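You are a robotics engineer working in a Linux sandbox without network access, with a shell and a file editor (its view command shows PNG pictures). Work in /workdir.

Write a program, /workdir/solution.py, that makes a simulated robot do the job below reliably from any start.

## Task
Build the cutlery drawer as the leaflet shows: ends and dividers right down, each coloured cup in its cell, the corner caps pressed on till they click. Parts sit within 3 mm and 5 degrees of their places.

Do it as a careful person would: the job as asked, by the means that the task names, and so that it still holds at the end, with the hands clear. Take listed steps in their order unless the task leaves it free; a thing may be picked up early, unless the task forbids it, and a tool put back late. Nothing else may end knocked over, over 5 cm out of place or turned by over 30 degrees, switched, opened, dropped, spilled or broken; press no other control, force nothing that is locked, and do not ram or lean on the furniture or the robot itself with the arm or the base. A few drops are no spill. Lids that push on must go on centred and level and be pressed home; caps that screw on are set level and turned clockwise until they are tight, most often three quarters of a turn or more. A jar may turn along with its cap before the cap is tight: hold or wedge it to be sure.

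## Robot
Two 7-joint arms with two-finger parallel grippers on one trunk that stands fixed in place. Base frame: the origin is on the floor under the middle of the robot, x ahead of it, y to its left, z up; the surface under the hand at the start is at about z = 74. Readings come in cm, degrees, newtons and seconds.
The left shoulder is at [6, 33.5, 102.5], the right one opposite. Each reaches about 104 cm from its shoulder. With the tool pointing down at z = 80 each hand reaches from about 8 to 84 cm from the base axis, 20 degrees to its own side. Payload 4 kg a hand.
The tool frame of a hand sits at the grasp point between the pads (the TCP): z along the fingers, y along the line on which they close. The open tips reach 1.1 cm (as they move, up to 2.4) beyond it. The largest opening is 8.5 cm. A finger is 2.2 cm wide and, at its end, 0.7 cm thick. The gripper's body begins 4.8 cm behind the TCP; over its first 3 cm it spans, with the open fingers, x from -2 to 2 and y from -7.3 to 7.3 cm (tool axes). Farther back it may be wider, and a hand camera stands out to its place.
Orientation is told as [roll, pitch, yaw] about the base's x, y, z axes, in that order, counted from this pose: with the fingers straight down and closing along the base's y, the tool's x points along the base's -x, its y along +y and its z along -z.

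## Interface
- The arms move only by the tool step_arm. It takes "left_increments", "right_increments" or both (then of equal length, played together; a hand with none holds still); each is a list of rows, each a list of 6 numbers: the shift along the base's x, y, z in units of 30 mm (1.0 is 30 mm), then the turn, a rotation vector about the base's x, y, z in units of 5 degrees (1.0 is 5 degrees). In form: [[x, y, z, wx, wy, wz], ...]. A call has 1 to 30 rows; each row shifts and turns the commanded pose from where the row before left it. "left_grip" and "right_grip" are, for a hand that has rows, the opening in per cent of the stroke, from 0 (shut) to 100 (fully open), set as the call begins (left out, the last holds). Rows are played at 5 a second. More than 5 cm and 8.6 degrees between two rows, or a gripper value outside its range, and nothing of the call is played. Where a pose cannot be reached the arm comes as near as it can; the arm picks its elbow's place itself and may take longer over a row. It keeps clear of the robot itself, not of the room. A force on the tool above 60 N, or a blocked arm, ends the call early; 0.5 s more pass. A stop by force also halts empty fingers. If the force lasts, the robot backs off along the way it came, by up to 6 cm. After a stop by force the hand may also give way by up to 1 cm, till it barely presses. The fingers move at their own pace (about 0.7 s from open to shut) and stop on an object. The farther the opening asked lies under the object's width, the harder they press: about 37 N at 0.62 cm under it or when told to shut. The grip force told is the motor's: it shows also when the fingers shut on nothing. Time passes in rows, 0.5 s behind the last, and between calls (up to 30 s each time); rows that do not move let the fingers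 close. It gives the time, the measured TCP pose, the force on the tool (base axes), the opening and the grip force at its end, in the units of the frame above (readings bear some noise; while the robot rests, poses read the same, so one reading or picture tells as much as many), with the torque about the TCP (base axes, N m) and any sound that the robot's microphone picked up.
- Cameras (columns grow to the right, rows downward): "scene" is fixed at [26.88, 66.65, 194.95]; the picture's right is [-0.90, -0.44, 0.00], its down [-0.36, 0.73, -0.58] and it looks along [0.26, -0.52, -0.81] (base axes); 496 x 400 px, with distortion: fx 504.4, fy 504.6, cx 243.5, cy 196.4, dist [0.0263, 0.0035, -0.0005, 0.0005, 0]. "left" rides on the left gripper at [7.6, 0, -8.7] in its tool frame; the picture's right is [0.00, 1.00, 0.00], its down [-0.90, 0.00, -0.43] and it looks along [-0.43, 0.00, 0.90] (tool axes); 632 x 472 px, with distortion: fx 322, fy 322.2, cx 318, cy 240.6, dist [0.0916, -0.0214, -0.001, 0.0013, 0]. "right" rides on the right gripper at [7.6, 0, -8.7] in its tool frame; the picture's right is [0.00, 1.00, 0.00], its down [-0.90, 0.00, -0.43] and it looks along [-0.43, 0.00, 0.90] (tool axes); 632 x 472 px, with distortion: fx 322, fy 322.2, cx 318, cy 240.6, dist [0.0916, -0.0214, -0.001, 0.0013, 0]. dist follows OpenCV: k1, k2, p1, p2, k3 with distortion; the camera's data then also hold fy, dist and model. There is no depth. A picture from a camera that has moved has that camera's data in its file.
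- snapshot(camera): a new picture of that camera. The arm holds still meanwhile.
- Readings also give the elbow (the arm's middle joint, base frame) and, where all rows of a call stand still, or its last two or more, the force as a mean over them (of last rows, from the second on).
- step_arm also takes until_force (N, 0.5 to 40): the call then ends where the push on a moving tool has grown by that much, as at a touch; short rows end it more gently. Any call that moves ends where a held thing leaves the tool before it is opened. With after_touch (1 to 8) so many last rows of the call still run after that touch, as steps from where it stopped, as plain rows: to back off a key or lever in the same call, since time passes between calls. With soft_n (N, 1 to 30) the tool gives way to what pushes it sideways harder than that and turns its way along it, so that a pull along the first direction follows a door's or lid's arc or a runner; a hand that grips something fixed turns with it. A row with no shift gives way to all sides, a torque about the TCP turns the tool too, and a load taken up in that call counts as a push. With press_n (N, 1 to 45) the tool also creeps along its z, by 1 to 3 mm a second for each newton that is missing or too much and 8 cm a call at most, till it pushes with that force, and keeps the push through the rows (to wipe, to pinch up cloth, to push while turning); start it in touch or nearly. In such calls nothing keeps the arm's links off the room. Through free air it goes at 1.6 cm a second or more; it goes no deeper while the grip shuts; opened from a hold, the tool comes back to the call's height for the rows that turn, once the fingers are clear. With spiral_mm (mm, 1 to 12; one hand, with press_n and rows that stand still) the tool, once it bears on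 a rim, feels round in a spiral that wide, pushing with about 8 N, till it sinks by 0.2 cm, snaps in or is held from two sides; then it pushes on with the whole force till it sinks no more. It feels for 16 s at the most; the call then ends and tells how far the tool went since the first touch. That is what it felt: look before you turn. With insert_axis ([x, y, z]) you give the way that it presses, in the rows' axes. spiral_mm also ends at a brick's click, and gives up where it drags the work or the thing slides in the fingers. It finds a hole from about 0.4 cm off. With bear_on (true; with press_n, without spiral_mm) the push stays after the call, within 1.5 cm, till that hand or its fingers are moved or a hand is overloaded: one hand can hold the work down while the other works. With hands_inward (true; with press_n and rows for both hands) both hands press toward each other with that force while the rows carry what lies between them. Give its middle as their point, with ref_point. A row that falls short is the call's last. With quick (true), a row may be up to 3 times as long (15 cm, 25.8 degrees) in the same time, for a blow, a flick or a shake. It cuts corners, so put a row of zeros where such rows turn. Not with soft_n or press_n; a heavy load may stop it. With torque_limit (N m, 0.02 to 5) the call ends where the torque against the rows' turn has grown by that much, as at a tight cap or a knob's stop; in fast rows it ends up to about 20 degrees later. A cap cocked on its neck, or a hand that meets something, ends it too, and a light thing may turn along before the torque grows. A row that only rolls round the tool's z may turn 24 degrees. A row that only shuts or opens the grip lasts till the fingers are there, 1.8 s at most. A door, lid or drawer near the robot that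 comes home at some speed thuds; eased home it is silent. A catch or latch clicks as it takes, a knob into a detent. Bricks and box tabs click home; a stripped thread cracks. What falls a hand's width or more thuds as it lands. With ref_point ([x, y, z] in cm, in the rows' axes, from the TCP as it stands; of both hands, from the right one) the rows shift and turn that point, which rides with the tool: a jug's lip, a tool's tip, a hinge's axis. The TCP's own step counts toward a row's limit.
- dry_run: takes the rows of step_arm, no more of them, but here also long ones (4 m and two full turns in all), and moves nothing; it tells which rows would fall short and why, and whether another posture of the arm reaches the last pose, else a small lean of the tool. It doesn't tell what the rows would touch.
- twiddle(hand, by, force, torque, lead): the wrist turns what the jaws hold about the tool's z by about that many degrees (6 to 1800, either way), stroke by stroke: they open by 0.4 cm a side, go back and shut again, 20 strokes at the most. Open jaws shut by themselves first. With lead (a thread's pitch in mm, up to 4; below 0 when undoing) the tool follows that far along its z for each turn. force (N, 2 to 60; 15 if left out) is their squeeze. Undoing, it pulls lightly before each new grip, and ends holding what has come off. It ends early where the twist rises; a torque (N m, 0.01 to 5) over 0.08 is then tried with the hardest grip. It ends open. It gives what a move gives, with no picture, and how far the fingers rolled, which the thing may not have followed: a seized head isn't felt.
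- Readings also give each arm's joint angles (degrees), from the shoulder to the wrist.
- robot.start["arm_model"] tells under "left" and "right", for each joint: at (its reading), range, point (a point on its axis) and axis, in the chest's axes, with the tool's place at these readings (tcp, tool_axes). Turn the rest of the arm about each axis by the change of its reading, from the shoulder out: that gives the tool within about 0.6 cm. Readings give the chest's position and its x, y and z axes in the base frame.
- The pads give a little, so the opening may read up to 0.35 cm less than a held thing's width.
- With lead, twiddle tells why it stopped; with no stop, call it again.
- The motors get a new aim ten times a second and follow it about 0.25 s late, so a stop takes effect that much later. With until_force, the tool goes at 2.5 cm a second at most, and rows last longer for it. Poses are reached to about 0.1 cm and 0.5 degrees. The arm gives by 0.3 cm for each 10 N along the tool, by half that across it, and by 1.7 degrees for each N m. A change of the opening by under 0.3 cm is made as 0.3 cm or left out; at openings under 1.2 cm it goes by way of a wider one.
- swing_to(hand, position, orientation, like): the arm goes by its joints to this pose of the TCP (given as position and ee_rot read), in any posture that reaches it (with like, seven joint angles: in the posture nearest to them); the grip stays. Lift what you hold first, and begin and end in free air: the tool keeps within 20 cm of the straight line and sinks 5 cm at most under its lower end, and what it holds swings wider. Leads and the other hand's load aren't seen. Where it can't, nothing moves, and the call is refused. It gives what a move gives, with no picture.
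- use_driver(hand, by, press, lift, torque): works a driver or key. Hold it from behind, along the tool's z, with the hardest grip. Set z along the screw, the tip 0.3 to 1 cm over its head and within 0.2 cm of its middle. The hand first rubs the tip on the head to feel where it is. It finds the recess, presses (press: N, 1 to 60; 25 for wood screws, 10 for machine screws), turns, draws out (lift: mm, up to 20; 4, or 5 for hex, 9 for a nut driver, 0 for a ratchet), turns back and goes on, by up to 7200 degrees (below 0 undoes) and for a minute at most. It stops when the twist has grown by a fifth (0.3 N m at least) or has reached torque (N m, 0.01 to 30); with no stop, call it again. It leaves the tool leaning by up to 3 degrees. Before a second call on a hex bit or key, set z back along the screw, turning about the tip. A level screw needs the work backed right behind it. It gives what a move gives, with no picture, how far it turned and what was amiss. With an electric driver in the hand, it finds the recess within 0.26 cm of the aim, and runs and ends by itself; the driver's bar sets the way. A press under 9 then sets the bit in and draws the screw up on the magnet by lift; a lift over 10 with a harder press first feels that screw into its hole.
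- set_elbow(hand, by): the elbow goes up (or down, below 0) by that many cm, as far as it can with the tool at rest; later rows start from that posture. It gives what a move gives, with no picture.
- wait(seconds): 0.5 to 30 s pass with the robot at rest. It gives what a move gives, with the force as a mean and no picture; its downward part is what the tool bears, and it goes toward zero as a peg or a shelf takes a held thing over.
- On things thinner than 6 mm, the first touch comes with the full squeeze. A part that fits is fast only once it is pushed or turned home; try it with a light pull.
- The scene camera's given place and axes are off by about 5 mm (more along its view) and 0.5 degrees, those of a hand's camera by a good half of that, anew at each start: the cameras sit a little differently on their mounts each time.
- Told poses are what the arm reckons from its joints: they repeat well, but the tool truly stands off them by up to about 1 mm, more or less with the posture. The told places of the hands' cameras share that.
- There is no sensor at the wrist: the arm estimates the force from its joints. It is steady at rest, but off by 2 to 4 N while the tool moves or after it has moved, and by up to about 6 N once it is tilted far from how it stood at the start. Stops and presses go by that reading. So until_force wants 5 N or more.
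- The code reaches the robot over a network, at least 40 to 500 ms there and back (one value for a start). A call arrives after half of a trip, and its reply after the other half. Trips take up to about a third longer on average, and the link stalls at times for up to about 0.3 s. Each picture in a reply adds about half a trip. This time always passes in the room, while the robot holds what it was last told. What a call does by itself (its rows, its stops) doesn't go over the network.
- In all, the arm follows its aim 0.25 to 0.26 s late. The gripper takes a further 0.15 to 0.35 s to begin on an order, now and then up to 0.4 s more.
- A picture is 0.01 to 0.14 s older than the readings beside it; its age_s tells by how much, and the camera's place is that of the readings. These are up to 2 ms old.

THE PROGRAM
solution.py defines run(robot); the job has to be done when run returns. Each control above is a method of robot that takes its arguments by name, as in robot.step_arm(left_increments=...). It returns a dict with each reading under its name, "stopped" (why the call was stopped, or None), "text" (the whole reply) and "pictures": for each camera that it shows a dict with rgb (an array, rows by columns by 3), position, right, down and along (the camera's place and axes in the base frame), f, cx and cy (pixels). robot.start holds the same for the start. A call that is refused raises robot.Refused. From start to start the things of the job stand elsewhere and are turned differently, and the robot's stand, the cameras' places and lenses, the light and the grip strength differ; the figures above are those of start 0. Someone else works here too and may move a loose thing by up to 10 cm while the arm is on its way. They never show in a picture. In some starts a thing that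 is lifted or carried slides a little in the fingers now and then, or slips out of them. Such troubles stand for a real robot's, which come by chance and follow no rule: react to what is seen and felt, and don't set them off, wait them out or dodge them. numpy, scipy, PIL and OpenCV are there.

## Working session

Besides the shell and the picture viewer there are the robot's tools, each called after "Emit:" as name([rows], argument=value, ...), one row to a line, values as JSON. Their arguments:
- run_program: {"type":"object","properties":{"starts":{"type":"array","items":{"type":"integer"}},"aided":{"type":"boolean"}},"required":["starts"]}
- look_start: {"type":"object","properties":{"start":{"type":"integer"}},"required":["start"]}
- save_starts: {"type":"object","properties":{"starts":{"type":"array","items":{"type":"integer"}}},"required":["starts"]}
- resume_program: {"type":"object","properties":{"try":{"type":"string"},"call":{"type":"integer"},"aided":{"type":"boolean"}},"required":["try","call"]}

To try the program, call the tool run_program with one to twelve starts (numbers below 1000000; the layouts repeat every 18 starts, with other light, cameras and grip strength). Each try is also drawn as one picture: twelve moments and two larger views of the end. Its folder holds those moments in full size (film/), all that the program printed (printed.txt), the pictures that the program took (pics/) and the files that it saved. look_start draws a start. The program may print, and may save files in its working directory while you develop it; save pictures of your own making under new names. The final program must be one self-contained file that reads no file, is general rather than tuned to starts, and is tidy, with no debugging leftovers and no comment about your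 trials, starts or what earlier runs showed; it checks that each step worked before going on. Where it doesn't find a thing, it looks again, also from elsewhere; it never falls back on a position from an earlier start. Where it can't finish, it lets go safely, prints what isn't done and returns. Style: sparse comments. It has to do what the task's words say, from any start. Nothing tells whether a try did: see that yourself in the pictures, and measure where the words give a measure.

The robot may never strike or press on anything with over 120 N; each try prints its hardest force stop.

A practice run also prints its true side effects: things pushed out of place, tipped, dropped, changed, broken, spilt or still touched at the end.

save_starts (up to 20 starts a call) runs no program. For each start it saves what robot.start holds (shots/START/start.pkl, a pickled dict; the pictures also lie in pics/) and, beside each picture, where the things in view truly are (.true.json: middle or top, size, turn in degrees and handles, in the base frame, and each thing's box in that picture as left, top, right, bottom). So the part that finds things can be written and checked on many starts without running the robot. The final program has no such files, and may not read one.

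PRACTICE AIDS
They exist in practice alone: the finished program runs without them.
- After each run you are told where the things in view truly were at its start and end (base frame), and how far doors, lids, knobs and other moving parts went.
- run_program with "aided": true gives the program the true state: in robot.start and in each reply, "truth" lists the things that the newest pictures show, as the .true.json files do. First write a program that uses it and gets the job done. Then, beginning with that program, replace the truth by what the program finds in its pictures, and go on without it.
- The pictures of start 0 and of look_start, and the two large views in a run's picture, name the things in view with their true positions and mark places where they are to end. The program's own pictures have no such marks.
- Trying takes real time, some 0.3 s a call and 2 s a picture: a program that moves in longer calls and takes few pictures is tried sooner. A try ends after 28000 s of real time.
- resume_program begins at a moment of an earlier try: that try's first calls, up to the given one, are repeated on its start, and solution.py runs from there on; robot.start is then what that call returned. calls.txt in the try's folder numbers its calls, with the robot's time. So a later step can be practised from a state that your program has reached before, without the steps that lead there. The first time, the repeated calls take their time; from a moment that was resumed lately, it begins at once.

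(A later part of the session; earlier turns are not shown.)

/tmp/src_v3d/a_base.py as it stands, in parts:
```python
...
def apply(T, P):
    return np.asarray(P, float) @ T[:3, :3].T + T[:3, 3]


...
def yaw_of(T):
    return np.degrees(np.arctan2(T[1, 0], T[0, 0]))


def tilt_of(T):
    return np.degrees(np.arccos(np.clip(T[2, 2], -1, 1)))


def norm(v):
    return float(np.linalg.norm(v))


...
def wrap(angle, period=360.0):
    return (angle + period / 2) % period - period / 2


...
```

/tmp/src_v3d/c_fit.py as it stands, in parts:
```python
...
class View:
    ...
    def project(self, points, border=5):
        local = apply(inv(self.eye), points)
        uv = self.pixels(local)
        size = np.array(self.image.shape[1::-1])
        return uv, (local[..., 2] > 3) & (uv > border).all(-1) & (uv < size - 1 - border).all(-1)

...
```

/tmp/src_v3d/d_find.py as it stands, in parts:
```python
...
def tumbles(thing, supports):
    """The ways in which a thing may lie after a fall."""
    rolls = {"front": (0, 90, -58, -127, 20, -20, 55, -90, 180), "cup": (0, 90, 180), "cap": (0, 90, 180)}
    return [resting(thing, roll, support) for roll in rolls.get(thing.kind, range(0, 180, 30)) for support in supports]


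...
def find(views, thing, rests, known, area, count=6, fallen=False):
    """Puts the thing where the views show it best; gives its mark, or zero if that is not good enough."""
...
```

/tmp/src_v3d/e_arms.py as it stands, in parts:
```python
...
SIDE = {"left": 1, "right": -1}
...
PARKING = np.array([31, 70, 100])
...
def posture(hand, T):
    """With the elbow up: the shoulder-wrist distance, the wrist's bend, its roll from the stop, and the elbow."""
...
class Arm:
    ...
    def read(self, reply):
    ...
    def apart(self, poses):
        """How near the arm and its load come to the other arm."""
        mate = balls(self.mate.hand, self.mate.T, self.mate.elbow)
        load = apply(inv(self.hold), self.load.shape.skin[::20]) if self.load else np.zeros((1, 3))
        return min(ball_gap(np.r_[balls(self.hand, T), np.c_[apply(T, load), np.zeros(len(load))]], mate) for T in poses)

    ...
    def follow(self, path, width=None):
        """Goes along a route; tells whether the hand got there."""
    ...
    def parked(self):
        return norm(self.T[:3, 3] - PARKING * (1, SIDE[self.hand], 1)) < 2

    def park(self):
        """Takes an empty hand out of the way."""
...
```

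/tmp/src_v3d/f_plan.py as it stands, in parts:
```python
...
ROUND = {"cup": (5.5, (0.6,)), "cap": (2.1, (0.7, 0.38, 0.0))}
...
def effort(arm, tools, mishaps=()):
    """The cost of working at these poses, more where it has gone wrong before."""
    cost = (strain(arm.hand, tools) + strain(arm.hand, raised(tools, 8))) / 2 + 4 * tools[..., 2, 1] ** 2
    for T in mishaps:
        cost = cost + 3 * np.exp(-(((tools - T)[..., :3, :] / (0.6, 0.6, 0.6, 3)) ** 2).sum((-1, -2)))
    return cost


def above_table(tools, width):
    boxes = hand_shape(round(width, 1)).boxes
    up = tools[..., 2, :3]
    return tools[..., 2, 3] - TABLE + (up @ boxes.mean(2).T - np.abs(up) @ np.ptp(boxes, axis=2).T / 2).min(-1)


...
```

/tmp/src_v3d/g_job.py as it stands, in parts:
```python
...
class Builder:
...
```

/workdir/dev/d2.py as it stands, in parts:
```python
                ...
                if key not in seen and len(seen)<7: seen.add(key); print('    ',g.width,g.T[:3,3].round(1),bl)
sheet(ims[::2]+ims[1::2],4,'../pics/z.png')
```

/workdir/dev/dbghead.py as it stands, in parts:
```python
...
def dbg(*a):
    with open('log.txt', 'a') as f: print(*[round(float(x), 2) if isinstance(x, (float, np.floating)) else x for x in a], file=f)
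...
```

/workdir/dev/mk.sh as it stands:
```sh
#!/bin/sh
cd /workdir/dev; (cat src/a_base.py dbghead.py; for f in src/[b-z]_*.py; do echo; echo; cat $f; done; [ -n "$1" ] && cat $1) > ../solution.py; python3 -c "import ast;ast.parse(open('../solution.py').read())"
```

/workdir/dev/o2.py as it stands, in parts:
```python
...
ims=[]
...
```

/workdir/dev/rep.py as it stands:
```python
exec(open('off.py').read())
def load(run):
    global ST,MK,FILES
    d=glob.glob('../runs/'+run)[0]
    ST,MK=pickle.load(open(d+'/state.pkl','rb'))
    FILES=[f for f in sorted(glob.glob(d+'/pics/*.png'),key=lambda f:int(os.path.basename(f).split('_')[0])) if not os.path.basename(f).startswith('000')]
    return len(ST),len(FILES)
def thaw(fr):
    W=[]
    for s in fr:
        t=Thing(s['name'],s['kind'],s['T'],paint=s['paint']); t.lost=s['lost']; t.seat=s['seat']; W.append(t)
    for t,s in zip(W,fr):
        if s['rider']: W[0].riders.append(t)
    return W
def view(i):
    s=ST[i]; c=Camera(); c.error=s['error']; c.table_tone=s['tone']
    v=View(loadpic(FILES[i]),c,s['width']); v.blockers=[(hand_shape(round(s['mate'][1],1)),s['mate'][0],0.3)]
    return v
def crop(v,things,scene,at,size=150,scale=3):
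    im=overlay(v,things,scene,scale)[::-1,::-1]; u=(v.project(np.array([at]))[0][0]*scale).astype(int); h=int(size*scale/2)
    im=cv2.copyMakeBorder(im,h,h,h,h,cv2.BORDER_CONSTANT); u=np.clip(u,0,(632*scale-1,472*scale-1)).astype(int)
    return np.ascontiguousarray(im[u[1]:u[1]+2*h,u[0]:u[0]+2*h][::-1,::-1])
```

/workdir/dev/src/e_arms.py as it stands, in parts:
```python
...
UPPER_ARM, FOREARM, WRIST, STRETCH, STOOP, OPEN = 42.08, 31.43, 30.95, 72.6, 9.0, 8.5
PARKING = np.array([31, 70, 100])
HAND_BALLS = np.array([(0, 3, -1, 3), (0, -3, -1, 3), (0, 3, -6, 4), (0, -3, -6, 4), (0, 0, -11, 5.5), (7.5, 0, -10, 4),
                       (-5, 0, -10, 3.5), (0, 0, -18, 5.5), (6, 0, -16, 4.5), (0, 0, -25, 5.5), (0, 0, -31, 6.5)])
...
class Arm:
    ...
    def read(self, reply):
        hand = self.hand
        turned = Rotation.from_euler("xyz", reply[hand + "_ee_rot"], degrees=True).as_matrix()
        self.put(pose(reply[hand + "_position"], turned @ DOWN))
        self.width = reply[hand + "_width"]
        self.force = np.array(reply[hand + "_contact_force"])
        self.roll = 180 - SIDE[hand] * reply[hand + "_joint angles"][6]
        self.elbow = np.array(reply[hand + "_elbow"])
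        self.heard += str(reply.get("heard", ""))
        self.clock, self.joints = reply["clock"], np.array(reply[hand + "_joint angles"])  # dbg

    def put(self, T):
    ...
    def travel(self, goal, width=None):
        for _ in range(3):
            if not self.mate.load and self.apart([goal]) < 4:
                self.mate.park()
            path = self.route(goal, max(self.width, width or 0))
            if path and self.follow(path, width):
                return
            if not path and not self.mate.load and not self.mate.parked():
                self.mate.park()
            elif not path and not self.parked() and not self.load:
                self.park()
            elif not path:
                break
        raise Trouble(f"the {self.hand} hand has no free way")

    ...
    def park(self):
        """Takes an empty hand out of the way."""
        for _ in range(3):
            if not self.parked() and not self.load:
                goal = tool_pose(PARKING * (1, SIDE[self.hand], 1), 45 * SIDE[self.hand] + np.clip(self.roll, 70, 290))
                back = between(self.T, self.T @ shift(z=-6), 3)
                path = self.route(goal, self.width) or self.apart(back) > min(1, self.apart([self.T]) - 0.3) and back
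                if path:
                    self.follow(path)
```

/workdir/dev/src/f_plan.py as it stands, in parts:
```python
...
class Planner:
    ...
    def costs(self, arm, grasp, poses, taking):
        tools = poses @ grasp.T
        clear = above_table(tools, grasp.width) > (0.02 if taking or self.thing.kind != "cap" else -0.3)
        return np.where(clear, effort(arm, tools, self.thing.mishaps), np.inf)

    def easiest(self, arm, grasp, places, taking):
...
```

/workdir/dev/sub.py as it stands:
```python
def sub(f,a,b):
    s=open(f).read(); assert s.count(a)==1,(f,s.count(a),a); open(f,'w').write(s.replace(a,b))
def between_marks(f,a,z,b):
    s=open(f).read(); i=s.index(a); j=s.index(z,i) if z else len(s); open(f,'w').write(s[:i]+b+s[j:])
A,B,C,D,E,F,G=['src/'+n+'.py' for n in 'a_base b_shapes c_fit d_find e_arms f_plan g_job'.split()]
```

```bash
cd /workdir/dev; python3 - <<'E'
import pickle,numpy as np
for s in (0,2):
    st=pickle.load(open(f'../shots/{s}/start.pkl','rb'))
    print({k:v for k,v in st.items() if k not in('pictures','text','arm_model')})
print(st['arm_model'])
E
grep -n "" ../runs/034_start73/log.txt | sed -n 17,90p | cut -c1-200
```

```text
{'stopped': None, 'clock': 0.0, 'left_position': [52.57, 13.78, 99.51], 'left_ee_rot': [0.1, 0.0, 0.0], 'left_contact_force': [0.0, 0.0, 0.0], 'left_moment': [0.0, 0.0, 0.0], 'left_width': 8.51, 'left_grip_force': 0.1, 'left_joint angles': [1.4, 33.5, -36.7, 76.7, 19.9, 76.2, 141.8], 'left_elbow': [28.9, 33.1, 137.79], 'right_position': [48.44, -32.96, 102.4], 'right_ee_rot': [0.2, -0.1, -0.2], 'right_contact_force': [0.0, 0.0, 0.0], 'right_moment': [0.0, 0.0, 0.0], 'right_width': 8.51, 'right_grip_force': 0.1, 'right_joint angles': [-42.2, 31.7, -68.0, 88.7, 29.5, 79.7, 151.7], 'right_elbow': [21.41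, -48.2, 138.6], 'chest position': [-0.0, 0.0, 102.48], 'chest axes': [[1.0, 0.0, 0.0], [0.0, 1.0, 0.0], [0.0, 0.0, 1.0]]}
{'stopped': None, 'clock': 0.0, 'left_position': [60.06, 7.52, 101.41], 'left_ee_rot': [0.0, 0.0, 0.0], 'left_contact_force': [0.0, 0.0, 0.0], 'left_moment': [0.0, 0.0, 0.0], 'left_width': 8.53, 'left_grip_force': 0.1, 'left_joint angles': [10.6, 47.4, -40.3, 48.7, 28.5, 91.5, 140.3], 'left_elbow': [36.28, 27.99, 131.33], 'right_position': [45.41, -29.88, 105.12], 'right_ee_rot': [0.0, -0.1, 0.0], 'right_contact_force': [0.0, 0.0, 0.0], 'right_moment': [0.0, 0.0, 0.0], 'right_width': 8.53, 'right_grip_force': 0.0, 'right_joint angles': [-45.5, 36.3, -86.5, 90.0, 36.2, 87.9, 138.3], 'right_elbow': [22.3, -51.2, 136.79], 'chest position': [0.01, -0.01, 102.49], 'chest axes': [[1.0, 0.0004, 0.0], [-0.0004, 1.0, 0.0], [0.0, 0.0, 1.0]]}
{'left': {'at': [10.61, 47.39, -40.35, 48.71, 28.47, 91.47, 140.26], 'range': [[-175.0, 175.0], [-126.0, 126.0], [-175.0, 175.0], [2.0, 145.0], [-175.0, 175.0], [-117.0, 117.0], [-175.0, 175.0]], 'point': [[6.0, 33.0, -12.84], [6.1, 33.53, 0.0], [21.44, 31.3, 14.24], [36.29, 28.03, 28.79], [51.95, 14.28, 29.62], [60.08, 7.5, 29.88], [60.07, 7.49, 13.14]], 'axis': [[0.0, 0.0, -1.0], [0.1841, 0.9829, 0.0], [0.7234, -0.1355, 0.677], [0.5711, 0.6684, -0.4765], [0.7688, -0.639, 0.0252], [0.6392, 0.769, 0.0001], [-0.0003, 0.0004, -1.0]], 'slides': [False, False, False, False, False, False, False], 'tcp': [60.06, 7.5, -1.07], 'tool_axes': [[-1.0, -0.0001, 0.0003], [-0.0001, 1.0, 0.0004], [-0.0003, 0.0004, -1.0]]}, 'right': {'at': [-45.53, 36.27, -86.55, 89.98, 36.24, 87.92, 138.33], 'range': [[-175.0, 175.0], [-126.0, 126.0], [-175.0, 175.0], [2.0, 145.0], [-175.0, 175.0], [-117.0, 117.0], [-175.0, 175.0]], 'point': [[6.0, -33.0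, -12.84], [5.62, -33.38, 0.0], [13.88, -42.7, 16.96], [22.27, -51.19, 34.3], [37.5, -36.95, 33.94], [45.39, -29.9, 33.56], [45.39, -29.88, 16.82]], 'axis': [[0.0, 0.0, 1.0], [0.7136, 0.7006, 0.0], [-0.4145, 0.4221, -0.8062], [-0.5208, 0.6165, 0.5905], [-0.7464, -0.6645, 0.0354], [-0.6649, 0.7469, -0.0004], [-0.0009, -0.0003, 1.0]], 'slides': [False, False, False, False, False, False, False], 'tcp': [45.41, -29.87, 2.61], 'tool_axes': [[-1.0, -0.0001, -0.0009], [-0.0001, 1.0, 0.0003], [0.0009, 0.0003, -1.0]]}}
17:found short stand [ 65.83 -35.14  74.  ] 152.93 0.6
18:cams ('teal', 'yellow', 'red') [array([-0.29, -0.01, -0.1 ,  0.08, -0.04, -0.38,  0.01]), array([ 0.04, -0.11, -0.07, -0.  ,  0.05,  0.05,  0.05])]
19:== 0 the back clock 65.9 cpu 41
20: plan the back 4.85 right table 1.2 [ 52. -24.  74.]
21:   seen 10 back [ 63.05 -25.4   73.97] -90.03 0.97
22:   seen 11 back [ 63.05 -25.43  73.96] -90.05 0.97
23:   round [ 0.04  0.01  0.01  0.06 -0.1  -0.15]
24:   gripped 1.22 1.2
25:    cannot follow left 0 0 0
26:    cannot follow left 0 0 1
27:    cannot follow left 4 0 0
28:    cannot follow left 0 10 0
29:    cannot follow left 4 8 1
30:    cannot follow left 9 0 0
31:    cannot follow left 5 10 0
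32:    cannot follow left 9 0 1
33:    cannot follow left 15 0 0
34:    cannot follow left 11 12 1
35:    cannot follow left 5 22 0
36:    cannot follow left 5 22 1
37:    cannot follow left 21 8 0
38:    cannot follow left 17 20 1
39:    cannot follow left 0 0 0
40:    cannot follow left 0 0 1
41:    cannot follow left 4 0 0
42:    cannot follow left 0 10 0
43:    cannot follow left 4 8 1
44:    cannot follow left 9 0 0
45:    cannot follow left 5 10 0
46:    cannot follow left 9 0 1
47:    cannot follow left 15 0 0
48:    cannot follow left 11 12 1
49:    cannot follow left 5 22 0
50:    cannot follow left 5 22 1
51:    cannot follow left 21 8 0
52:    cannot follow left 17 20 1
53:    cannot follow left 0 0 0
54:    cannot follow left 0 0 1
55:    cannot follow left 4 0 0
56:    cannot follow left 0 10 0
57:    cannot follow left 4 8 1
58:    cannot follow left 9 0 0
59:    cannot follow left 5 10 0
60:    cannot follow left 9 0 1
61:    cannot follow left 11 12 1
62:    cannot follow left 5 22 0
63:    cannot follow left 5 22 1
64:   in hand 0.97 [ 0.08 -0.11 -0.11 -0.25 -0.89  0.14] [ 0.05 -0.02 -0.07 -0.02  0.01  0.02] [65.59 -1.95 74.  ]
65:   down [-0.    0.04 -0.11 -0.05  0.31  0.05]
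66: plan the back 0.0 right seat 1.2 [ 67.32 -20.46  74.8 ]
67:   seen 14 back [ 52.04 -23.86  74.  ] 0.05 0.94
68:   seen 15 back [ 52.02 -23.86  73.99] -0.03 0.93
69:   round [ 0.03  0.08  0.05 -0.2  -0.1  -0.43]
70:   gripped 1.22 1.2
71:   seen 17 shell [65.59 -1.89 74.03] -84.69 0.96
72:   in hand 0.96 [ 0.04 -0.07 -0.01 -0.76 -0.33  0.25] [ 0.06  0.13  0.03  0.08 -0.05 -0.09] [65.61 -1.9  74.05]
73:   at 8.89 8.79 0.13 [ 0.07  0.09 -8.84  0.75  0.3   0.06]
74:   seen 19 shell [65.6  -1.91 74.  ] -84.72 0.96
75:   in hand 0.94 [-0.02 -0.02 -0.01 -0.18  0.03 -0.03] [ 0.06  0.11  0.01  0.08 -0.05 -0.09] [65.61 -1.92 74.02]
76:   at 7.54 7.5 0.08 [-0.02 -0.02 -7.52  0.13  0.11 -0.33]
77:   in hand 0.93 [-0.02 -0.01  0.01 -0.12  0.49  0.17] [ 0.06  0.11  0.01  0.06 -0.03 -0.08] [65.61 -1.92 74.02]
78:   at 5.88 5.66 0.09 [ 0.02  0.06 -5.77  0.18 -0.63 -0.13]
79:   in hand 0.94 [-0.01  0.02  0.    0.15  0.13 -0.14] [ 0.07  0.12 -0.    0.04 -0.03 -0.07] [65.57 -1.83 74.01]
80:   at 2.53 2.45 0.05 [ 0.02  0.04 -2.49 -0.17 -0.25 -0.06]
81:   in hand 0.98 [-0.03  0.01 -0.01  0.09  0.28  0.  ] [ 0.06  0.11  0.    0.02 -0.02 -0.08] [65.56 -1.82 74.01]
82:   at -0.04 -0.07 0.05 [-0.04  0.01  0.06 -0.1  -0.11 -0.05]
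83:   seen 27 shell [65.52 -1.84 74.  ] -84.71 0.98
84:   inspect back 0.97 0.01 0.03 [ 0.02 -0.02 -0.   -0.26 -0.06  0.01]
85:== 1 the front clock 242.0 cpu 55
86: plan the front 0.0 left seat 1.6 [63.82 16.66 74.86]
87:   seen 28 front [64.42 26.25 73.97] -103.77 0.92
88:   seen 29 front [64.44 26.23 73.96] -103.77 0.85
89:   round [ 0.05  0.02  0.08 -0.03  0.01  0.03]
90:   gripped 1.6 1.6
```

Emit:
save_starts(starts=[74,73])

```text
shots/74: start.pkl, pics/000_scene.true.json, pics/000_right.true.json, pics/000_left.true.json
shots/73: start.pkl, pics/000_scene.true.json, pics/000_right.true.json, pics/000_left.true.json
```

```bash
cd /workdir/dev; python3 - <<'E'
import pickle,numpy as np,glob
for d in sorted(glob.glob('../shots/*'),key=lambda d:int(d.split('/')[-1])):
    st=pickle.load(open(d+'/start.pkl','rb'))
    print(d[9:],st['left_position'],st['left_joint angles'],'|',st['right_position'],st['right_joint angles'])
E
grep "elbow off" ../runs/034_start75/log.txt; grep "elbow off left" ../runs/034_start74/log.txt
```

```text
0 [52.57, 13.78, 99.51] [1.4, 33.5, -36.7, 76.7, 19.9, 76.2, 141.8] | [48.44, -32.96, 102.4] [-42.2, 31.7, -68.0, 88.7, 29.5, 79.7, 151.7]
1 [48.36, 24.8, 99.93] [-9.8, 21.9, -29.2, 91.2, 11.2, 69.8, 158.5] | [49.96, -21.49, 102.36] [-20.4, 31.8, -58.2, 83.2, 27.0, 79.8, 141.4]
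2 [60.06, 7.52, 101.41] [10.6, 47.4, -40.3, 48.7, 28.5, 91.5, 140.3] | [45.41, -29.88, 105.12] [-45.5, 36.3, -86.5, 90.0, 36.2, 87.9, 138.3]
3 [37.58, 2.03, 103.66] [26.6, 21.1, -25.6, 84.4, 9.2, 76.4, 127.0] | [52.46, -41.18, 103.09] [25.6, 30.9, 59.9, 81.5, -26.5, 82.6, -145.7]
4 [37.56, 1.79, 100.37] [41.3, 20.7, -4.6, 88.9, 1.7, 70.4, 133.9] | [41.71, -46.79, 108.6] [20.0, 12.2, 52.1, 89.6, -9.7, 82.9, -147.4]
5 [44.45, 11.7, 106.51] [1.0, 22.9, -42.1, 80.3, 15.2, 82.4, 137.2] | [51.83, -35.25, 100.68] [-41.6, 39.2, -70.4, 84.3, 37.0, 82.3, 150.6]
6 [53.33, 24.97, 100.55] [-24.6, 38.8, -63.4, 80.1, 34.6, 81.9, 141.8] | [46.14, -28.73, 106.25] [-42.3, 34.1, -82.6, 86.9, 33.8, 88.4, 140.2]
7 [42.62, 17.18, 110.02] [-3.7, 14.8, -35.9, 82.2, 8.7, 85.7, 148.0] | [40.86, -21.09, 108.68] [-33.9, 20.7, -73.4, 88.9, 19.8, 85.2, 139.9]
8 [45.43, 7.15, 104.63] [20.9, 24.1, -19.1, 77.3, 7.8, 79.9, 140.2] | [46.24, -28.56, 106.07] [-41.9, 34.3, -82.5, 86.9, 34.0, 88.2, 139.9]
9 [53.43, 10.25, 100.54] [9.5, 34.6, -29.7, 70.6, 16.7, 78.9, 142.0] | [49.0, -23.53, 102.0] [-25.8, 31.7, -62.3, 86.3, 28.3, 79.0, 141.6]
10 [52.41, 14.34, 100.09] [4.8, 31.0, -28.7, 77.0, 14.8, 75.6, 146.3] | [51.62, -35.6, 100.57] [29.9, 27.5, 51.6, 87.6, -21.9, 75.5, -155.9]
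11 [50.37, 20.42, 101.84] [-8.0, 26.7, -37.0, 82.8, 16.2, 76.0, 150.0] | [50.5, -20.03, 102.28] [-15.4, 31.1, -52.5, 81.5, 24.6, 79.3, 142.5]
12 [44.03, 13.27, 104.09] [5.2, 20.1, -31.3, 86.2, 10.5, 76.7, 142.6] | [49.31, -22.9, 102.04] [-25.2, 32.8, -63.6, 85.5, 29.6, 79.9, 140.0]
13 [52.78, 12.9, 103.16] [3.2, 32.8, -36.4, 70.7, 18.9, 82.4, 142.4] | [48.5, -24.44, 105.39] [-28.2, 29.8, -64.7, 82.9, 26.9, 84.0, 143.8]
14 [44.64, 11.11, 105.31] [7.2, 22.1, -33.1, 81.4, 12.1, 80.0, 139.5] | [47.45, -26.41, 102.94] [-35.0, 32.8, -72.0, 88.6, 31.2, 81.5, 140.9]
15 [52.38, 14.53, 102.51] [5.5, 29.7, -27.5, 74.2, 13.6, 79.2, 147.6] | [49.91, -33.35, 101.76] [42.0, 29.2, 66.9, 89.8, -27.2, 79.0, -152.4]
16 [43.5, 14.62, 104.91] [8.3, 17.2, -23.9, 87.1, 7.0, 77.3, 147.1] | [48.45, -24.73, 102.12] [-30.3, 33.2, -68.2, 87.6, 31.0, 80.3, 140.0]
17 [54.32, -0.89, 105.95] [31.1, 41.7, -10.6, 43.5, 7.0, 95.2, 141.7] | [49.38, -38.54, 99.93] [26.3, 24.5, 49.6, 92.0, -19.4, 72.6, -153.4]
18 [53.12, 11.41, 100.49] [8.0, 33.7, -29.9, 72.3, 16.4, 78.2, 143.0] | [45.97, -29.08, 102.81] [-43.3, 38.7, -85.8, 92.2, 38.8, 85.7, 135.2]
29 [43.44, 15.19, 105.01] [8.1, 16.6, -23.1, 87.6, 6.6, 77.2, 148.1] | [41.87, -19.04, 108.05] [-15.0, 15.0, -47.0, 87.7, 11.1, 82.0, 147.4]
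36 [53.71, 7.79, 102.58] [13.1, 35.9, -29.1, 64.2, 16.7, 83.8, 140.7] | [50.1, -37.77, 100.8] [39.8, 36.9, 79.5, 90.4, -36.5, 83.3, -138.0]
73 [50.59, 19.83, 103.52] [-6.7, 26.4, -36.5, 79.7, 15.6, 78.9, 150.1] | [51.16, -26.83, 100.45] [-25.5, 31.6, -54.0, 85.4, 25.7, 76.2, 149.2]
74 [45.42, 6.71, 108.08] [21.4, 24.0, -19.8, 71.1, 7.9, 86.4, 139.8] | [42.65, -33.69, 110.26] [119.6, -37.2, 76.6, 89.8, 36.5, 98.1, 139.7]
1011 [45.21, 8.33, 106.5] [18.9, 22.6, -20.3, 76.1, 7.7, 82.6, 141.2] | [45.29, -41.44, 105.45] [34.7, 20.1, 65.6, 91.5, -18.5, 80.4, -147.2]
    elbow off left 1182.7 [ 1.9  -8.12 94.3 ] [ 10.79  12.66 138.75] [  98.   100.8  152.    94.4 -102.   106.9 -158.9] [ 37.65 -18.77  99.6 ]
    elbow off left 1233.2 [ 19.5   -2.5  120.72] [ 26.    21.32 137.46] [  70.9   63.5   93.1   87.4 -102.    97.5  -94.5] [ 53.16 -11.82  97.98]
    elbow off left 1249.3 [ 35.3   38.81 132.1 ] [ 14.33  45.65 141.92] [ -9.   44.4  89.   90.8 -44.5  88.8 -40.6] [ 31.04  69.91 100.03]
    elbow off left 1337.7 [ 32.59  38.78 134.59] [ 14.35  45.67 141.91] [-10.   39.4  81.4  90.8 -38.9  84.  -15.1] [30.9  69.91 99.94]
    elbow off left 790.7 [ 38.09  59.72 108.01] [ 42.73  43.95 120.18] [-38.3  83.3 -72.3  56.5  28.5  71.1  86.1] [68.06 29.23 80.86]
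    elbow off left 820.1 [ 35.1   37.39 132.59] [ 24.24  24.02 139.22] [ -6.8  45.1 -67.4  78.7  62.9  88.6  74.3] [ 58.92  18.67 100.37]
    elbow off left 852.5 [ 39.71  50.49 120.59] [ 37.58  34.91 130.28] [-26.   65.4 -72.8  55.9  44.3  82.5  63.8] [67.91 26.79 92.01]
    elbow off left 913.8 [ 26.1   57.31 130.41] [ 26.3   37.26 139.16] [-48.8  49.3 -70.3  91.5  43.   66.7  32.3] [54.73 37.98 91.68]
    elbow off left 1186.8 [ 34.99  35.21 132.92] [ 18.86  21.98 140.87] [ -2.6  44.5 -69.9 110.8  49.5  70.    4.3] [35.52 12.08 87.67]
```

```bash
cd /workdir/dev; cat > tail_sw.py <<'E'


def run(robot):
    b = Builder(robot)
    for arm in b.arms[::-1]:
        arm.park()
        print(arm.hand, arm.joints, arm.elbow)
        for pos in ((31, 70, 100), (33, 60, 108), (28, 56, 113)):
            try:
                r = robot.swing_to(hand=arm.hand, position=[pos[0], pos[1] * SIDE[arm.hand], pos[2]], orientation=[0, 0, wrap(180 + 45 * SIDE[arm.hand])], like=[-45, 20, 0, 85, 0, 75, 0])
                print(pos, r["text"][:1500]); arm.read(r); print(arm.joints, arm.elbow, posture(arm.hand, arm.T))
                break
            except robot.Refused as e:
                print(pos, "refused", e)
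        arm.park()
        print(arm.hand, arm.joints, arm.elbow, arm.clock)
        r = robot.set_elbow(hand=arm.hand, by=30); arm.read(r); print(r["text"][:300], arm.joints, arm.elbow, posture(arm.hand, arm.T))
E
./mk.sh tail_sw.py
```

```text
(no output)
```

Emit:
run_program(starts=[74])

```text
start 74: the program ran to its end; ended at 25 s after 8 calls; force stops 0; side effects: none; picture: runs/036_start74/film.png
truly, at the start (base frame, cm): drawer shell middle [60.2, -8.2, 78.1], turned -106.0 degrees; drawer back middle [65.4, -35.1, 77.3], turned -81.0 degrees; cutlery drawer front middle [53.8, 21.1, 78.6], turned -82.0 degrees; cross divider middle [62.2, -45.1, 77.2], turned 8.0 degrees; long divider middle [34.9, -12.0, 77.2], turned -91.0 degrees; cross divider middle [62.8, -49.5, 77.2], turned 8.0 degrees; long divider middle [39.4, -12.1, 77.2], turned -91.0 degrees; drawer cup middle [54.8, 37.7, 77.3], turned -61.0 degrees; drawer cup middle [80.6, 21.3, 77.3], turned 152.0 degrees; drawer cup middle [39.3, 36.7, 77.3], turned 90.0 degrees; corner cap middle [37.3, 20.9, 74.6], turned 54.0 degrees; corner cap middle [35.5, 12.2, 74.6], turned -118.0 degrees; corner cap middle [50.2, -40.2, 74.6], turned -77.0 degrees; corner cap middle [38.8, -51.3, 74.6], turned -78.0 degrees; long stand middle [37.2, -12.0, 75.0], turned -91.0 degrees; short stand middle [62.5, -47.3, 75.0], turned 8.0 degrees
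truly, at the end (base frame, cm): drawer shell middle [60.2, -8.2, 78.1], turned -106.0 degrees; drawer back middle [65.4, -35.1, 77.3], turned -81.0 degrees; cutlery drawer front middle [53.8, 21.1, 78.6], turned -82.0 degrees; cross divider middle [62.2, -45.1, 77.2], turned 8.0 degrees; long divider middle [34.9, -12.0, 77.2], turned -91.0 degrees; cross divider middle [62.8, -49.5, 77.2], turned 8.0 degrees; long divider middle [39.4, -12.1, 77.2], turned -91.0 degrees; drawer cup middle [54.8, 37.7, 77.3], turned -61.0 degrees; drawer cup middle [80.6, 21.3, 77.3], turned 152.0 degrees; drawer cup middle [39.3, 36.7, 77.3], turned 90.0 degrees; corner cap middle [37.3, 20.9, 74.6], turned 54.0 degrees; corner cap middle [35.5, 12.2, 74.6], turned -118.0 degrees; corner cap middle [50.2, -40.2, 74.6], turned -77.0 degrees; corner cap middle [38.8, -51.3, 74.6], turned -78.0 degrees

right_moment: [-0.1, 0.0, 0.04]
right_width: 8.52
right_grip_force: 0.0
right_joint angles: [-54.0, 21.2, 3.0, 88.8, -0.9, 70.2, 11.9]
right_elbow: [14.5, -45.61, 141.71]
chest position: [-0.0, -0.01, 102.49]
chest axes: [[1.0, 0.0, 0.0], [0.0, 1.0, 0.0], [0.0, 0.0, 1.0]]
[-54.   21.2   3.   88.8  -0.9  70.2  11.9] [ 14.5  -45.61 141.71] (array(52.72), np.float64(69.8769880666594), np.float64(190.33399443256164), array([ 14.43, -45.78, 141.86]))
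right [-54.   21.2   3.   88.8  -0.9  70.2  11.9] [ 14.5  -45.61 141.71] 11.4
clock: 12.3
left_position: [45.43, 6.71, 108.08]
left_ee_rot: [0.1, 0.1, 0.1]
left_contact_force: [1.9, 2.0, 0.4]
left_moment: [-0.26, 0.27, -0.03]
left_width: 8.52
left_grip_force: 0.1
left_joint angles: [21.4, 23.9, -19.8, 71.2, 7.9, 86.3, 139.8]
left_elbow: [21.89, 27.4, 141.0]
right_position: [3 [-53.9  21.1   3.   88.9  -0.9  70.2  11.9] [ 14.5  -45.61 141.71] (array(52.68), np.float64(69.78888899282008), np.float64(190.32761923889797), array([ 14.4 , -45.72, 141.88]))
left [-40.1  21.6  23.1  89.7  -8.9  70.4 129.8] [ 17.6   43.61 141.51]
(31, 70, 100) clock: 24.1
left_position: [30.95, 69.98, 99.97]
left_ee_rot: [0.1, -0.1, -135.1]
left_contact_force: [1.9, 0.8, -0.5]
left_moment: [-0.14, 0.26, 0.01]
left_width: 8.52
left_grip_force: 0.0
left_joint angles: [-54.2, 21.1, 2.9, 89.0, -1.2, 70.1, 12.4]
left_elbow: [14.4, 45.59, 141.69]
right_position: [30.94, -69.97, 100.02]
right_ee_rot: [0.2, -0.1, 134.9]
right_contact_force: [-0.6, -0.2, -0.1]
right_moment: [0.03, -0.14, 0.03]
right_width: 8.52
right_grip_force: 0.0
right_joint angles: [-53.9, 21.0, 3.0, 89.1, -0.9, 70.0, 11.8]
right_elbow: [14.51, -45.51, 141.7]
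chest position: [-0.0, -0.01, 102.49]
chest axes: [[1.0, 0.0, 0.0], [0.0, 1.0, 0.0], [0.0, 0.0, 1.0]]
[-54.2  21.1   2.9  89.   -1.2  70.1  12.4] [ 14.4   45.59 141.69] (array(52.6), np.float64(69.69008131835332), np.float64(169.18453457514084), array([ 14.35,  45.73, 141.89]))
left [-54.2  21.1   2.9  89.   -1.2  70.1  12.4] [ 14.4   45.59 141.69] 24.1
clock: 25.0
left_position: [30.95, 69.99, 99.97]
left_ee_rot: [0.1, -0.1, -135.1]
left_contact_force: [1.9, 0.8, -0.4]
left_moment: [-0.14, 0.26, 0.02]
left_width: 8.52
left_grip_force: 0.1
left_joint angles: [-54.2, 21.1, 2.8, 89.0, -1.2, 70.1, 12.4]
left_elbow: [14.4, 45.59, 141.69]
left hand out  [-54.2  21.1   2.8  89.   -1.2  70.1  12.4] [ 14.4   45.59 141.69] (array(52.61), np.float64(69.69539069065968), np.float64(169.1772521017087), array([ 14.35,  45.74, 141.89]))
```

```bash
cd /workdir/dev; cat > e9.py <<'E'
exec(open('sub.py').read())
sub(E,'''        self.roll = 180 - SIDE[hand] * reply[hand + "_joint angles"][6]
''','''        self.joints = np.array(reply[hand + "_joint angles"])
        self.roll = 180 - SIDE[hand] * self.joints[6]
''')
sub(E,'''        self.clock, self.joints = reply["clock"], np.array(reply[hand + "_joint angles"])  # dbg
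''','''        self.clock = reply["clock"]  # dbg
''')
sub(E,'''PARKING = np.array([31, 70, 100])
''','''PARKING, ELBOW_UP = np.array([31, 70, 100]), [-54, 21, 0, 89, 0, 70, 0]
''')
sub(E,'''                if path:
                    self.follow(path)
''','''                if path:
                    self.follow(path)
        if self.parked() and not self.load and (self.joints[1] < 0 or norm(self.elbow - posture(self.hand, self.T)[3]) > 17):
            self.unwind()

    def unwind(self):
        """Swings a parked arm into the posture that the plans count on."""
        with contextlib.suppress(self.robot.Refused):
            self.read(self.robot.swing_to(hand=self.hand, position=(PARKING * (1.0, SIDE[self.hand], 1)).tolist(),
                                          orientation=[0, 0, -135 * SIDE[self.hand]], like=ELBOW_UP))
        dbg("    unwound", self.hand, self.joints)  # dbg
''')
sub(E,'''        for _ in range(3):
            if not self.mate.load and self.apart([goal]) < 4:''','''        for _ in range(4):
            if not self.mate.load and self.apart([goal]) < 4:''')
sub(E,'''            elif not path and not self.parked() and not self.load:
                self.park()
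            elif not path:
                break
''','''            elif not path and self.load:
                break
            elif not path and self.parked():
                self.unwind()
            elif not path:
                self.park()
''')
sub(F,'''        clear = above_table(tools, grasp.width) > (0.02 if taking or self.thing.kind != "cap" else -0.3)
        return np.where(clear, effort(arm, tools, self.thing.mishaps), np.inf)
''','''        height = above_table(tools, grasp.width)
        clear = height > (0.02 if taking or self.thing.kind != "cap" else -0.9)
        return np.where(clear, effort(arm, tools, self.thing.mishaps) + 30 * np.maximum(0, -0.3 - height), np.inf)
''')
E
python3 e9.py; ./mk.sh; grep -h "^!!" ../runs/0[2-3]*/log.txt | sort | uniq -c | sort -rn; grep -A3 "not where it was" ../runs/0[23]*/log.txt | grep -v "^--" | cut -c9-150 | grep -E "search|!!"
```

```text
     11 !! the long divider does not go in
     10 !! the right hand has no free way
     10 !! the corner cap is not where it was
      8 !! the corner cap is not to be found
      4 !! the corner cap slipped out
      3 !! the teal cup is not where it was
      3 !! the red cup slipped out
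      2 !! the front slipped out
      2 !! the front is not where it was
      2 !! the front does not go in
      2 !! the corner cap is not in its place
      2 !! the back slipped out
      1 !! the yellow cup slipped out
      1 !! the yellow cup is not where it was
      1 !! the teal cup does not go in
      1 !! the red cup is not where it was
      1 !! the long divider slipped out
      1 !! the long divider is not where it was
      1 !! the front is not to be found
      1 !! the fingers do not get round the corner cap
      1 !! the fingers do not get round the back
      1 !! the corner cap does not go in
024_start37/log.txt:!! the corner cap is not where it was
024_start38/log.txt:!! the corner cap is not where it was
024_start39/log.txt:!! the corner cap is not where it was
024_start41/log.txt:!! the teal cup is not where it was
025_start5/log.txt:!! the corner cap is not where it was
025_start8/log.txt:!! the teal cup is not where it was
031_start54/log.txt:!! the corner cap is not where it was
031_start54/log.txt-   search 165 5 corner cap 0.84 [ 56.76 -27.15  74.63] 1.05 0.0
031_start56/log.txt:!! the red cup is not where it was
031_start56/log.txt-   search 144 5 red cup 0.89 [50.63 41.1  77.05] 118.14 1.31
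031_start57/log.txt:!! the corner cap is not where it was
031_start57/log.txt-   search 163 6 corner cap 0.83 [41.57 23.56 74.6 ] -7.99 0.0
031_start58/log.txt:!! the front is not where it was
031_start58/log.txt-   search 31 6 front 0.9 [67.77 17.06 78.45] -96.98 0.07
032_start60/log.txt:!! the teal cup is not where it was
032_start60/log.txt-   search 108 5 teal cup 0.92 [54.74 46.86 76.89] 9.23 0.22
032_start63/log.txt:!! the long divider is not where it was
032_start63/log.txt-   search 79 6 long divider 0.9 [48.99 -4.74 77.26] -86.78 0.26
033_start66/log.txt:!! the corner cap is not where it was
033_start66/log.txt-   search 159 6 corner cap 0.85 [47.97 21.57 74.6 ] -5.04 0.0
033_start68/log.txt:!! the corner cap is not where it was
033_start68/log.txt-   search 179 5 corner cap 0.0
033_start68/log.txt-   search 179 5 corner cap 0.0
033_start71/log.txt:!! the corner cap is not where it was
033_start71/log.txt-   search 263 5 corner cap 0.81 [63.91 27.63 75.1 ] 3.73 90.0
033_start71/log.txt:!! the corner cap is not where it was
033_start71/log.txt-   search 270 5 corner cap 0.91 [63.93 27.61 75.1 ] 4.71 90.0
034_start74/log.txt:!! the yellow cup is not where it was
034_start74/log.txt-   search 127 5 yellow cup 0.82 [75.65 23.59 77.3 ] 151.71 179.99
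034_start75/log.txt:!! the front is not where it was
034_start75/log.txt-   search 30 5 front 0.83 [67.58 25.19 78.58] -85.55 0.06
```

```bash
cd /workdir/dev; grep -n -B6 -A22 "long divider is not where" ../runs/032_start63/log.txt | cut -c1-170; head -18 ../runs/032_start63/log.txt | grep -E "long"; sed -n 305,335p ../runs/034_start74/log.txt | cut -c1-200; ls ../runs/032_start63; cat ../runs/032_start63/printed.txt
```

```text
108-   seen 71 shell [71.86 -1.16 74.01] 100.35 0.97
109-   inspect cross divider 0.94 -0.01 0.02 [ 0.   -0.02 -0.02 -0.11 -0.06  0.05]
110-== 4 a long divider clock 371.9 cpu 105
111- plan a long divider 0.55 left seat 0.6 [68.71 -1.72 74.82]
112-   seen 72 long divider [48.98 -4.77 74.5 ] -86.88 0.95
113-   seen 73 long divider [48.99 -4.77 74.5 ] -86.8 0.39
114:!! the long divider is not where it was
115-== 5 a long divider clock 400.0 cpu 109
116-   search 79 6 long divider 0.9 [48.99 -4.74 77.26] -86.78 0.26
117- plan a long divider 0.62 left seat 0.6 [68.71 -1.72 74.82]
118-   seen 80 long divider [53.48 -4.41 74.48] -86.86 0.96
119-   seen 81 long divider [53.5  -4.41 74.48] -86.77 0.85
120-   round [ 0.06 -0.07  0.04  0.07  0.18 -0.08]
121-   gripped 0.59 0.6
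122-   seen 83 shell [71.87 -1.15 74.01] 100.36 0.91
123-   in hand 0.97 [ 0.01  0.16  0.01 -0.05 -0.42  0.04] [ 0.03  0.01 -0.03 -0.06 -0.02  0.05] [71.87 -1.15 74.01]
124-   at 8.96 8.82 0.32 [ 0.14 -0.23 -8.89  0.11  0.63 -0.31]
125-   seen 85 shell [71.86 -1.12 73.99] 100.34 0.92
126-   in hand 0.97 [ 0.01  0.01 -0.   -0.   -0.15 -0.03] [ 0.03  0.03 -0.04 -0.04 -0.    0.04] [71.86 -1.12 73.99]
127-   at 7.48 7.47 0.1 [ 0.03 -0.05 -7.48 -0.03  0.25  0.21]
128-   in hand 0.96 [-0.02 -0.    0.01  0.    0.19  0.06] [ 0.04  0.02 -0.04 -0.04 -0.01  0.04] [71.88 -1.14 74.01]
129-   at 5.86 5.73 0.07 [-0.02  0.05 -5.8   0.3  -0.53  0.11]
130-   in hand 0.97 [ 0.02 -0.01 -0.   -0.03 -0.16 -0.03] [ 0.02  0.04 -0.04 -0.05 -0.    0.06] [71.85 -1.12 74.  ]
131-   at 3.14 3.06 0.02 [ 0.    0.02 -3.1  -0.13  0.01  0.01]
132-   in hand 0.91 [-0.02  0.01  0.01  0.    0.2  -0.02] [ 0.04  0.01 -0.04 -0.06  0.01  0.07] [71.84 -1.15 74.  ]
133-   at 1.6 1.53 0.06 [ 0.04 -0.04 -1.57 -0.1  -0.02  0.03]
134-   in hand 0.96 [ 0.    0.   -0.    0.06 -0.02 -0.01] [ 0.1   0.01 -0.03 -0.02  0.03  0.03] [71.88 -1.14 74.01]
135-   at -0.01 -0.03 0.06 [-0.03  0.03  0.02 -0.01  0.29  0.08]
136-   seen 95 shell [71.82 -1.16 74.02] 100.34 0.94
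found long divider [53.49 -4.51 74.48] -86.77 0.9
found long divider [48.99 -4.75 74.5 ] -86.78 0.87
found long stand [51.23 -4.62 74.  ] -86.76 0.63
   at 0.41 0.14 0.1 [-0.08  0.03 -0.27  0.91  2.49 -0.27]
   in hand 0.88 [-0.02 -0.01 -0.   -0.06  0.15 -0.13] [-0.08  0.04 -0.14  0.02  0.02  0.03] [60.15 -7.95 73.9 ]
   at -0.09 -0.14 0.01 [-0.    0.01  0.11 -0.25 -0.37 -0.01]
   seen 120 shell [60.19 -7.98 73.94] -105.54 0.97
   inspect teal cup 0.87 0.04 0.06 [-0.04  0.03  0.02  0.11  0.3  -0.08]
== 9 the yellow cup clock 628.8 cpu 165
 plan the yellow cup 0.67 left seat 5.6 [ 56.15 -22.54  76.94]
    elbow off right 636.7 [  3.   -57.28 136.68] [ 14.46 -45.81 141.84] [ 79.8 -36.4 108.9  90.2  34.8  79.1 -90.8] [ 31.04 -69.98 100.  ]
   seen 121 yellow cup [80.5  21.3  73.98] 152.18 0.96
   seen 122 yellow cup [80.57 21.62 73.98] 151.46 0.26
!! the yellow cup is not where it was
== 10 the yellow cup clock 650.9 cpu 166
   search 127 5 yellow cup 0.82 [75.65 23.59 77.3 ] 151.71 179.99
 plan the yellow cup 7.82 left table 5.5 [52.  24.  76.8]
   seen 128 yellow cup [75.62 23.59 80.6 ] -28.43 0.93
   seen 129 yellow cup [75.62 23.58 80.6 ] -28.39 0.93
   round [ 0.    0.02 -0.06  0.06 -0.04  0.28]
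   gripped 5.55 5.5
   down [-0.05 -0.05 -0.38 -0.   -0.    0.  ]
   search 134 5 yellow cup 0.95 [47.47 24.86 76.72] 79.97 89.99
 plan the yellow cup 5.41 left table 5.5 [68. 28. 74.]
   seen 135 yellow cup [44.25 25.47 76.73] 174.32 0.96
   seen 136 yellow cup [44.29 25.42 76.73] -173.32 0.93
   round [ 0.06  0.04 -0.01  0.09  0.05  0.37]
   gripped 5.55 5.5
    elbow off left 790.7 [ 38.09  59.72 108.01] [ 42.73  43.95 120.18] [-38.3  83.3 -72.3  56.5  28.5  71.1  86.1] [68.06 29.23 80.86]
   down [ 0.01  0.05 -0.08 -0.   -0.14  0.04]
    elbow off left 820.1 [ 35.1   37.39 132.59] [ 24.24  24.02 139.22] [ -6.8  45.1 -67.4  78.7  62.9  88.6  74.3] [ 58.92  18.67 100.37]
   search 141 5 yellow cup 0.88 [68.02 26.48 77.3 ] 90.55 0.01
 plan the yellow cup 0.67 left seat 5.6 [ 56.15 -22.54  76.94]
    elbow off left 852.5 [ 39.71  50.49 120.59] [ 37.58  34.91 130.28] [-26.   65.4 -72.8  55.9  44.3  82.5  63.8] [67.91 26.79 92.01]
calls.txt
film
film.png
log.txt
pics
printed.txt
solution.py
state.pkl
Trying again with a long divider: the long divider is not where it was.
```

```bash
cd /workdir/dev; cat o2.py; cat > q1.py <<'E'
exec(open('rep.py').read())
load(sys.argv[1]); ims=[]
at=eval(sys.argv[3]); size=int(sys.argv[4]) if len(sys.argv)>4 else 130
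for i in eval(sys.argv[2]):
    v=view(i); im=v.picture['rgb'].astype(np.uint8); u=v.project(np.array([at],float))[0][0].astype(int); h=size//2
    im=cv2.copyMakeBorder(im,h,h,h,h,cv2.BORDER_CONSTANT); u=np.clip(u,0,(631,471))
    c=cv2.resize(im[u[1]:u[1]+2*h,u[0]:u[0]+2*h][::-1,::-1],(330,330),interpolation=cv2.INTER_CUBIC); cv2.putText(c,str(i),(5,20),0,0.7,(255,0,0),2); ims.append(c)
while len(ims)%4: ims.append(ims[0]*0)
cv2.imwrite('../pics/z.png',np.vstack([np.hstack(ims[i:i+4]) for i in range(0,len(ims),4)])[...,::-1])
E
python3 q1.py 034_start74 "[121,122,123,124,125,126,127,128]" "(77,23,77)" 170
```

```text
# overlay of the thing nearest to the TCP: o2.py "[(run,i,kind),...]"
exec(open('rep.py').read())
ims=[]
for run,i,kind in eval(sys.argv[1]):
    load(run); W=[t for t in thaw(ST[i]['things']) if t.T is not None]; v=view(i)
    t=min((t for t in W if t.kind==kind and t.seat is None),key=lambda t:norm(t.T[:3,3]-apply(v.tool,Z*5))); S=[x for x in W if not x.lost]
    e0=evidence([v],t,S); m=track([v],t,S); sp=showing(v,t,S)
    print(run,i,np.round(e0,2),m,len(outline(v,t,S)[0]),len(sp),painted(v,t.paint,sp)[0].mean() if len(sp) else None,np.median(v.sample(v.tones,sp)[0]-v.camera.table_tone,0) if len(sp) else None)
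    ims.append(np.ascontiguousarray(overlay(v,[t],S,1)))
sheet(ims,3)
```

View /workdir/pics/z.png

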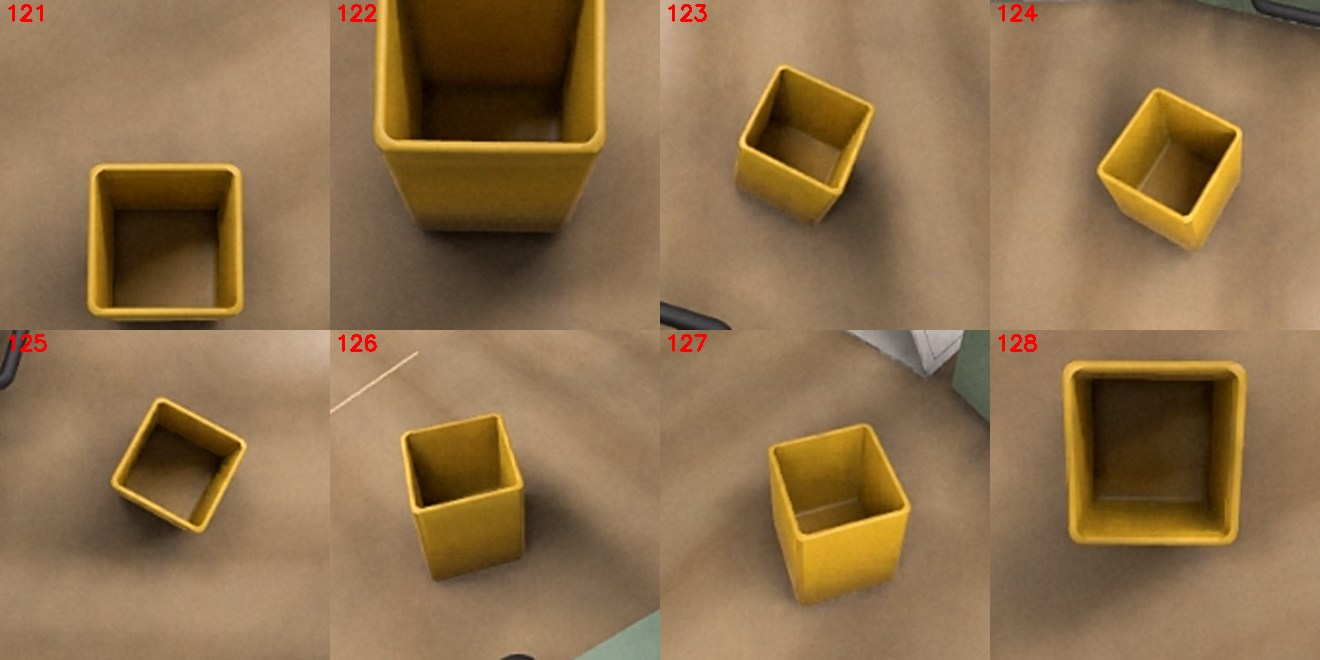

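```bash
cd /workdir/dev; cat > q2.py <<'E'
# replay a search: q2.py RUN "[views]" name
exec(open('rep.py').read())
DEBUG=True
load(sys.argv[1]); idx=eval(sys.argv[2]); views=[view(i) for i in idx]
W=thaw(ST[idx[-1]]['things']); t=[x for x in W if x.lost and x.T is not None and x.name==sys.argv[3]][0]
known=[x for x in W if not x.lost]; c=apply(t.T,t.shape.middle)
t0=time.time()
m=find(views,t,tumbles(t,(0,1.5) if t.kind not in ROUND else (0,)),known,c[:2,None]+(-24,24),12,True)
print(m,apply(t.T,t.shape.middle),yaw_of(t.T),tilt_of(t.T),time.time()-t0)
E
python3 q2.py 034_start74 "range(123,128)" "yellow cup"; python3 q1.py 034_start74 "[130,131,132,133,134,135,137,138,139,140,141,142]" "(47.5,25,77)" 170; cp ../pics/z.png ../pics/z1.png;  python3 q1.py 034_start74 "[137,138,139,140,141,142]" "(68,26.5,77)" 170; python3 - <<'E'
import cv2,numpy as np
a=cv2.imread('/workdir/pics/z1.png')[:660];b=cv2.imread('/workdir/pics/z.png')[:330]
cv2.imwrite('/workdir/pics/z.png',np.vstack([a,b]))
E
```

```text
   peaks yellow cup [0.808 0.776 0.581 0.264 0.21  0.201 0.189 0.189 0.181 0.172 0.171 0.17 ]
      shades [0.784 0.685 1.02  0.87  0.659]
      [75.688 23.66  77.051] [151.69   0.62   0.76  -0.29   0.88]
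      shades []
      [75.702 23.656 77.19 ] [151.38 177.8    0.89  -0.21   0.89]
      shades []
      [75.703 23.654 77.184] [151.43 177.75   0.88  -0.22   0.88]
      shades [0.131 0.043]
      [76.021 24.407 77.879] [151.32  90.42   0.     1.     0.  ]
      shades []
      [75.725 23.969 77.441] [150.94  99.54   0.59   0.08   0.59]
      shades [-0.061]
      [76.263 23.373 77.877] [-120.47   90.07    0.      1.      0.  ]
      shades []
      [75.032 23.945 77.915] [162.56  91.53   0.     1.     0.  ]
      shades [0.783 0.689 1.03  0.87  0.66 ]
      [75.686 23.665 77.052] [151.63   0.63   0.76  -0.29   0.88]
      shades []
      [75.651 23.586 77.296] [151.71 179.99   0.82  -0.     0.82]
0.8242822733481516 [75.651 23.586 77.296] 151.71415067249777 179.9948832038293 7.045247793197632
```

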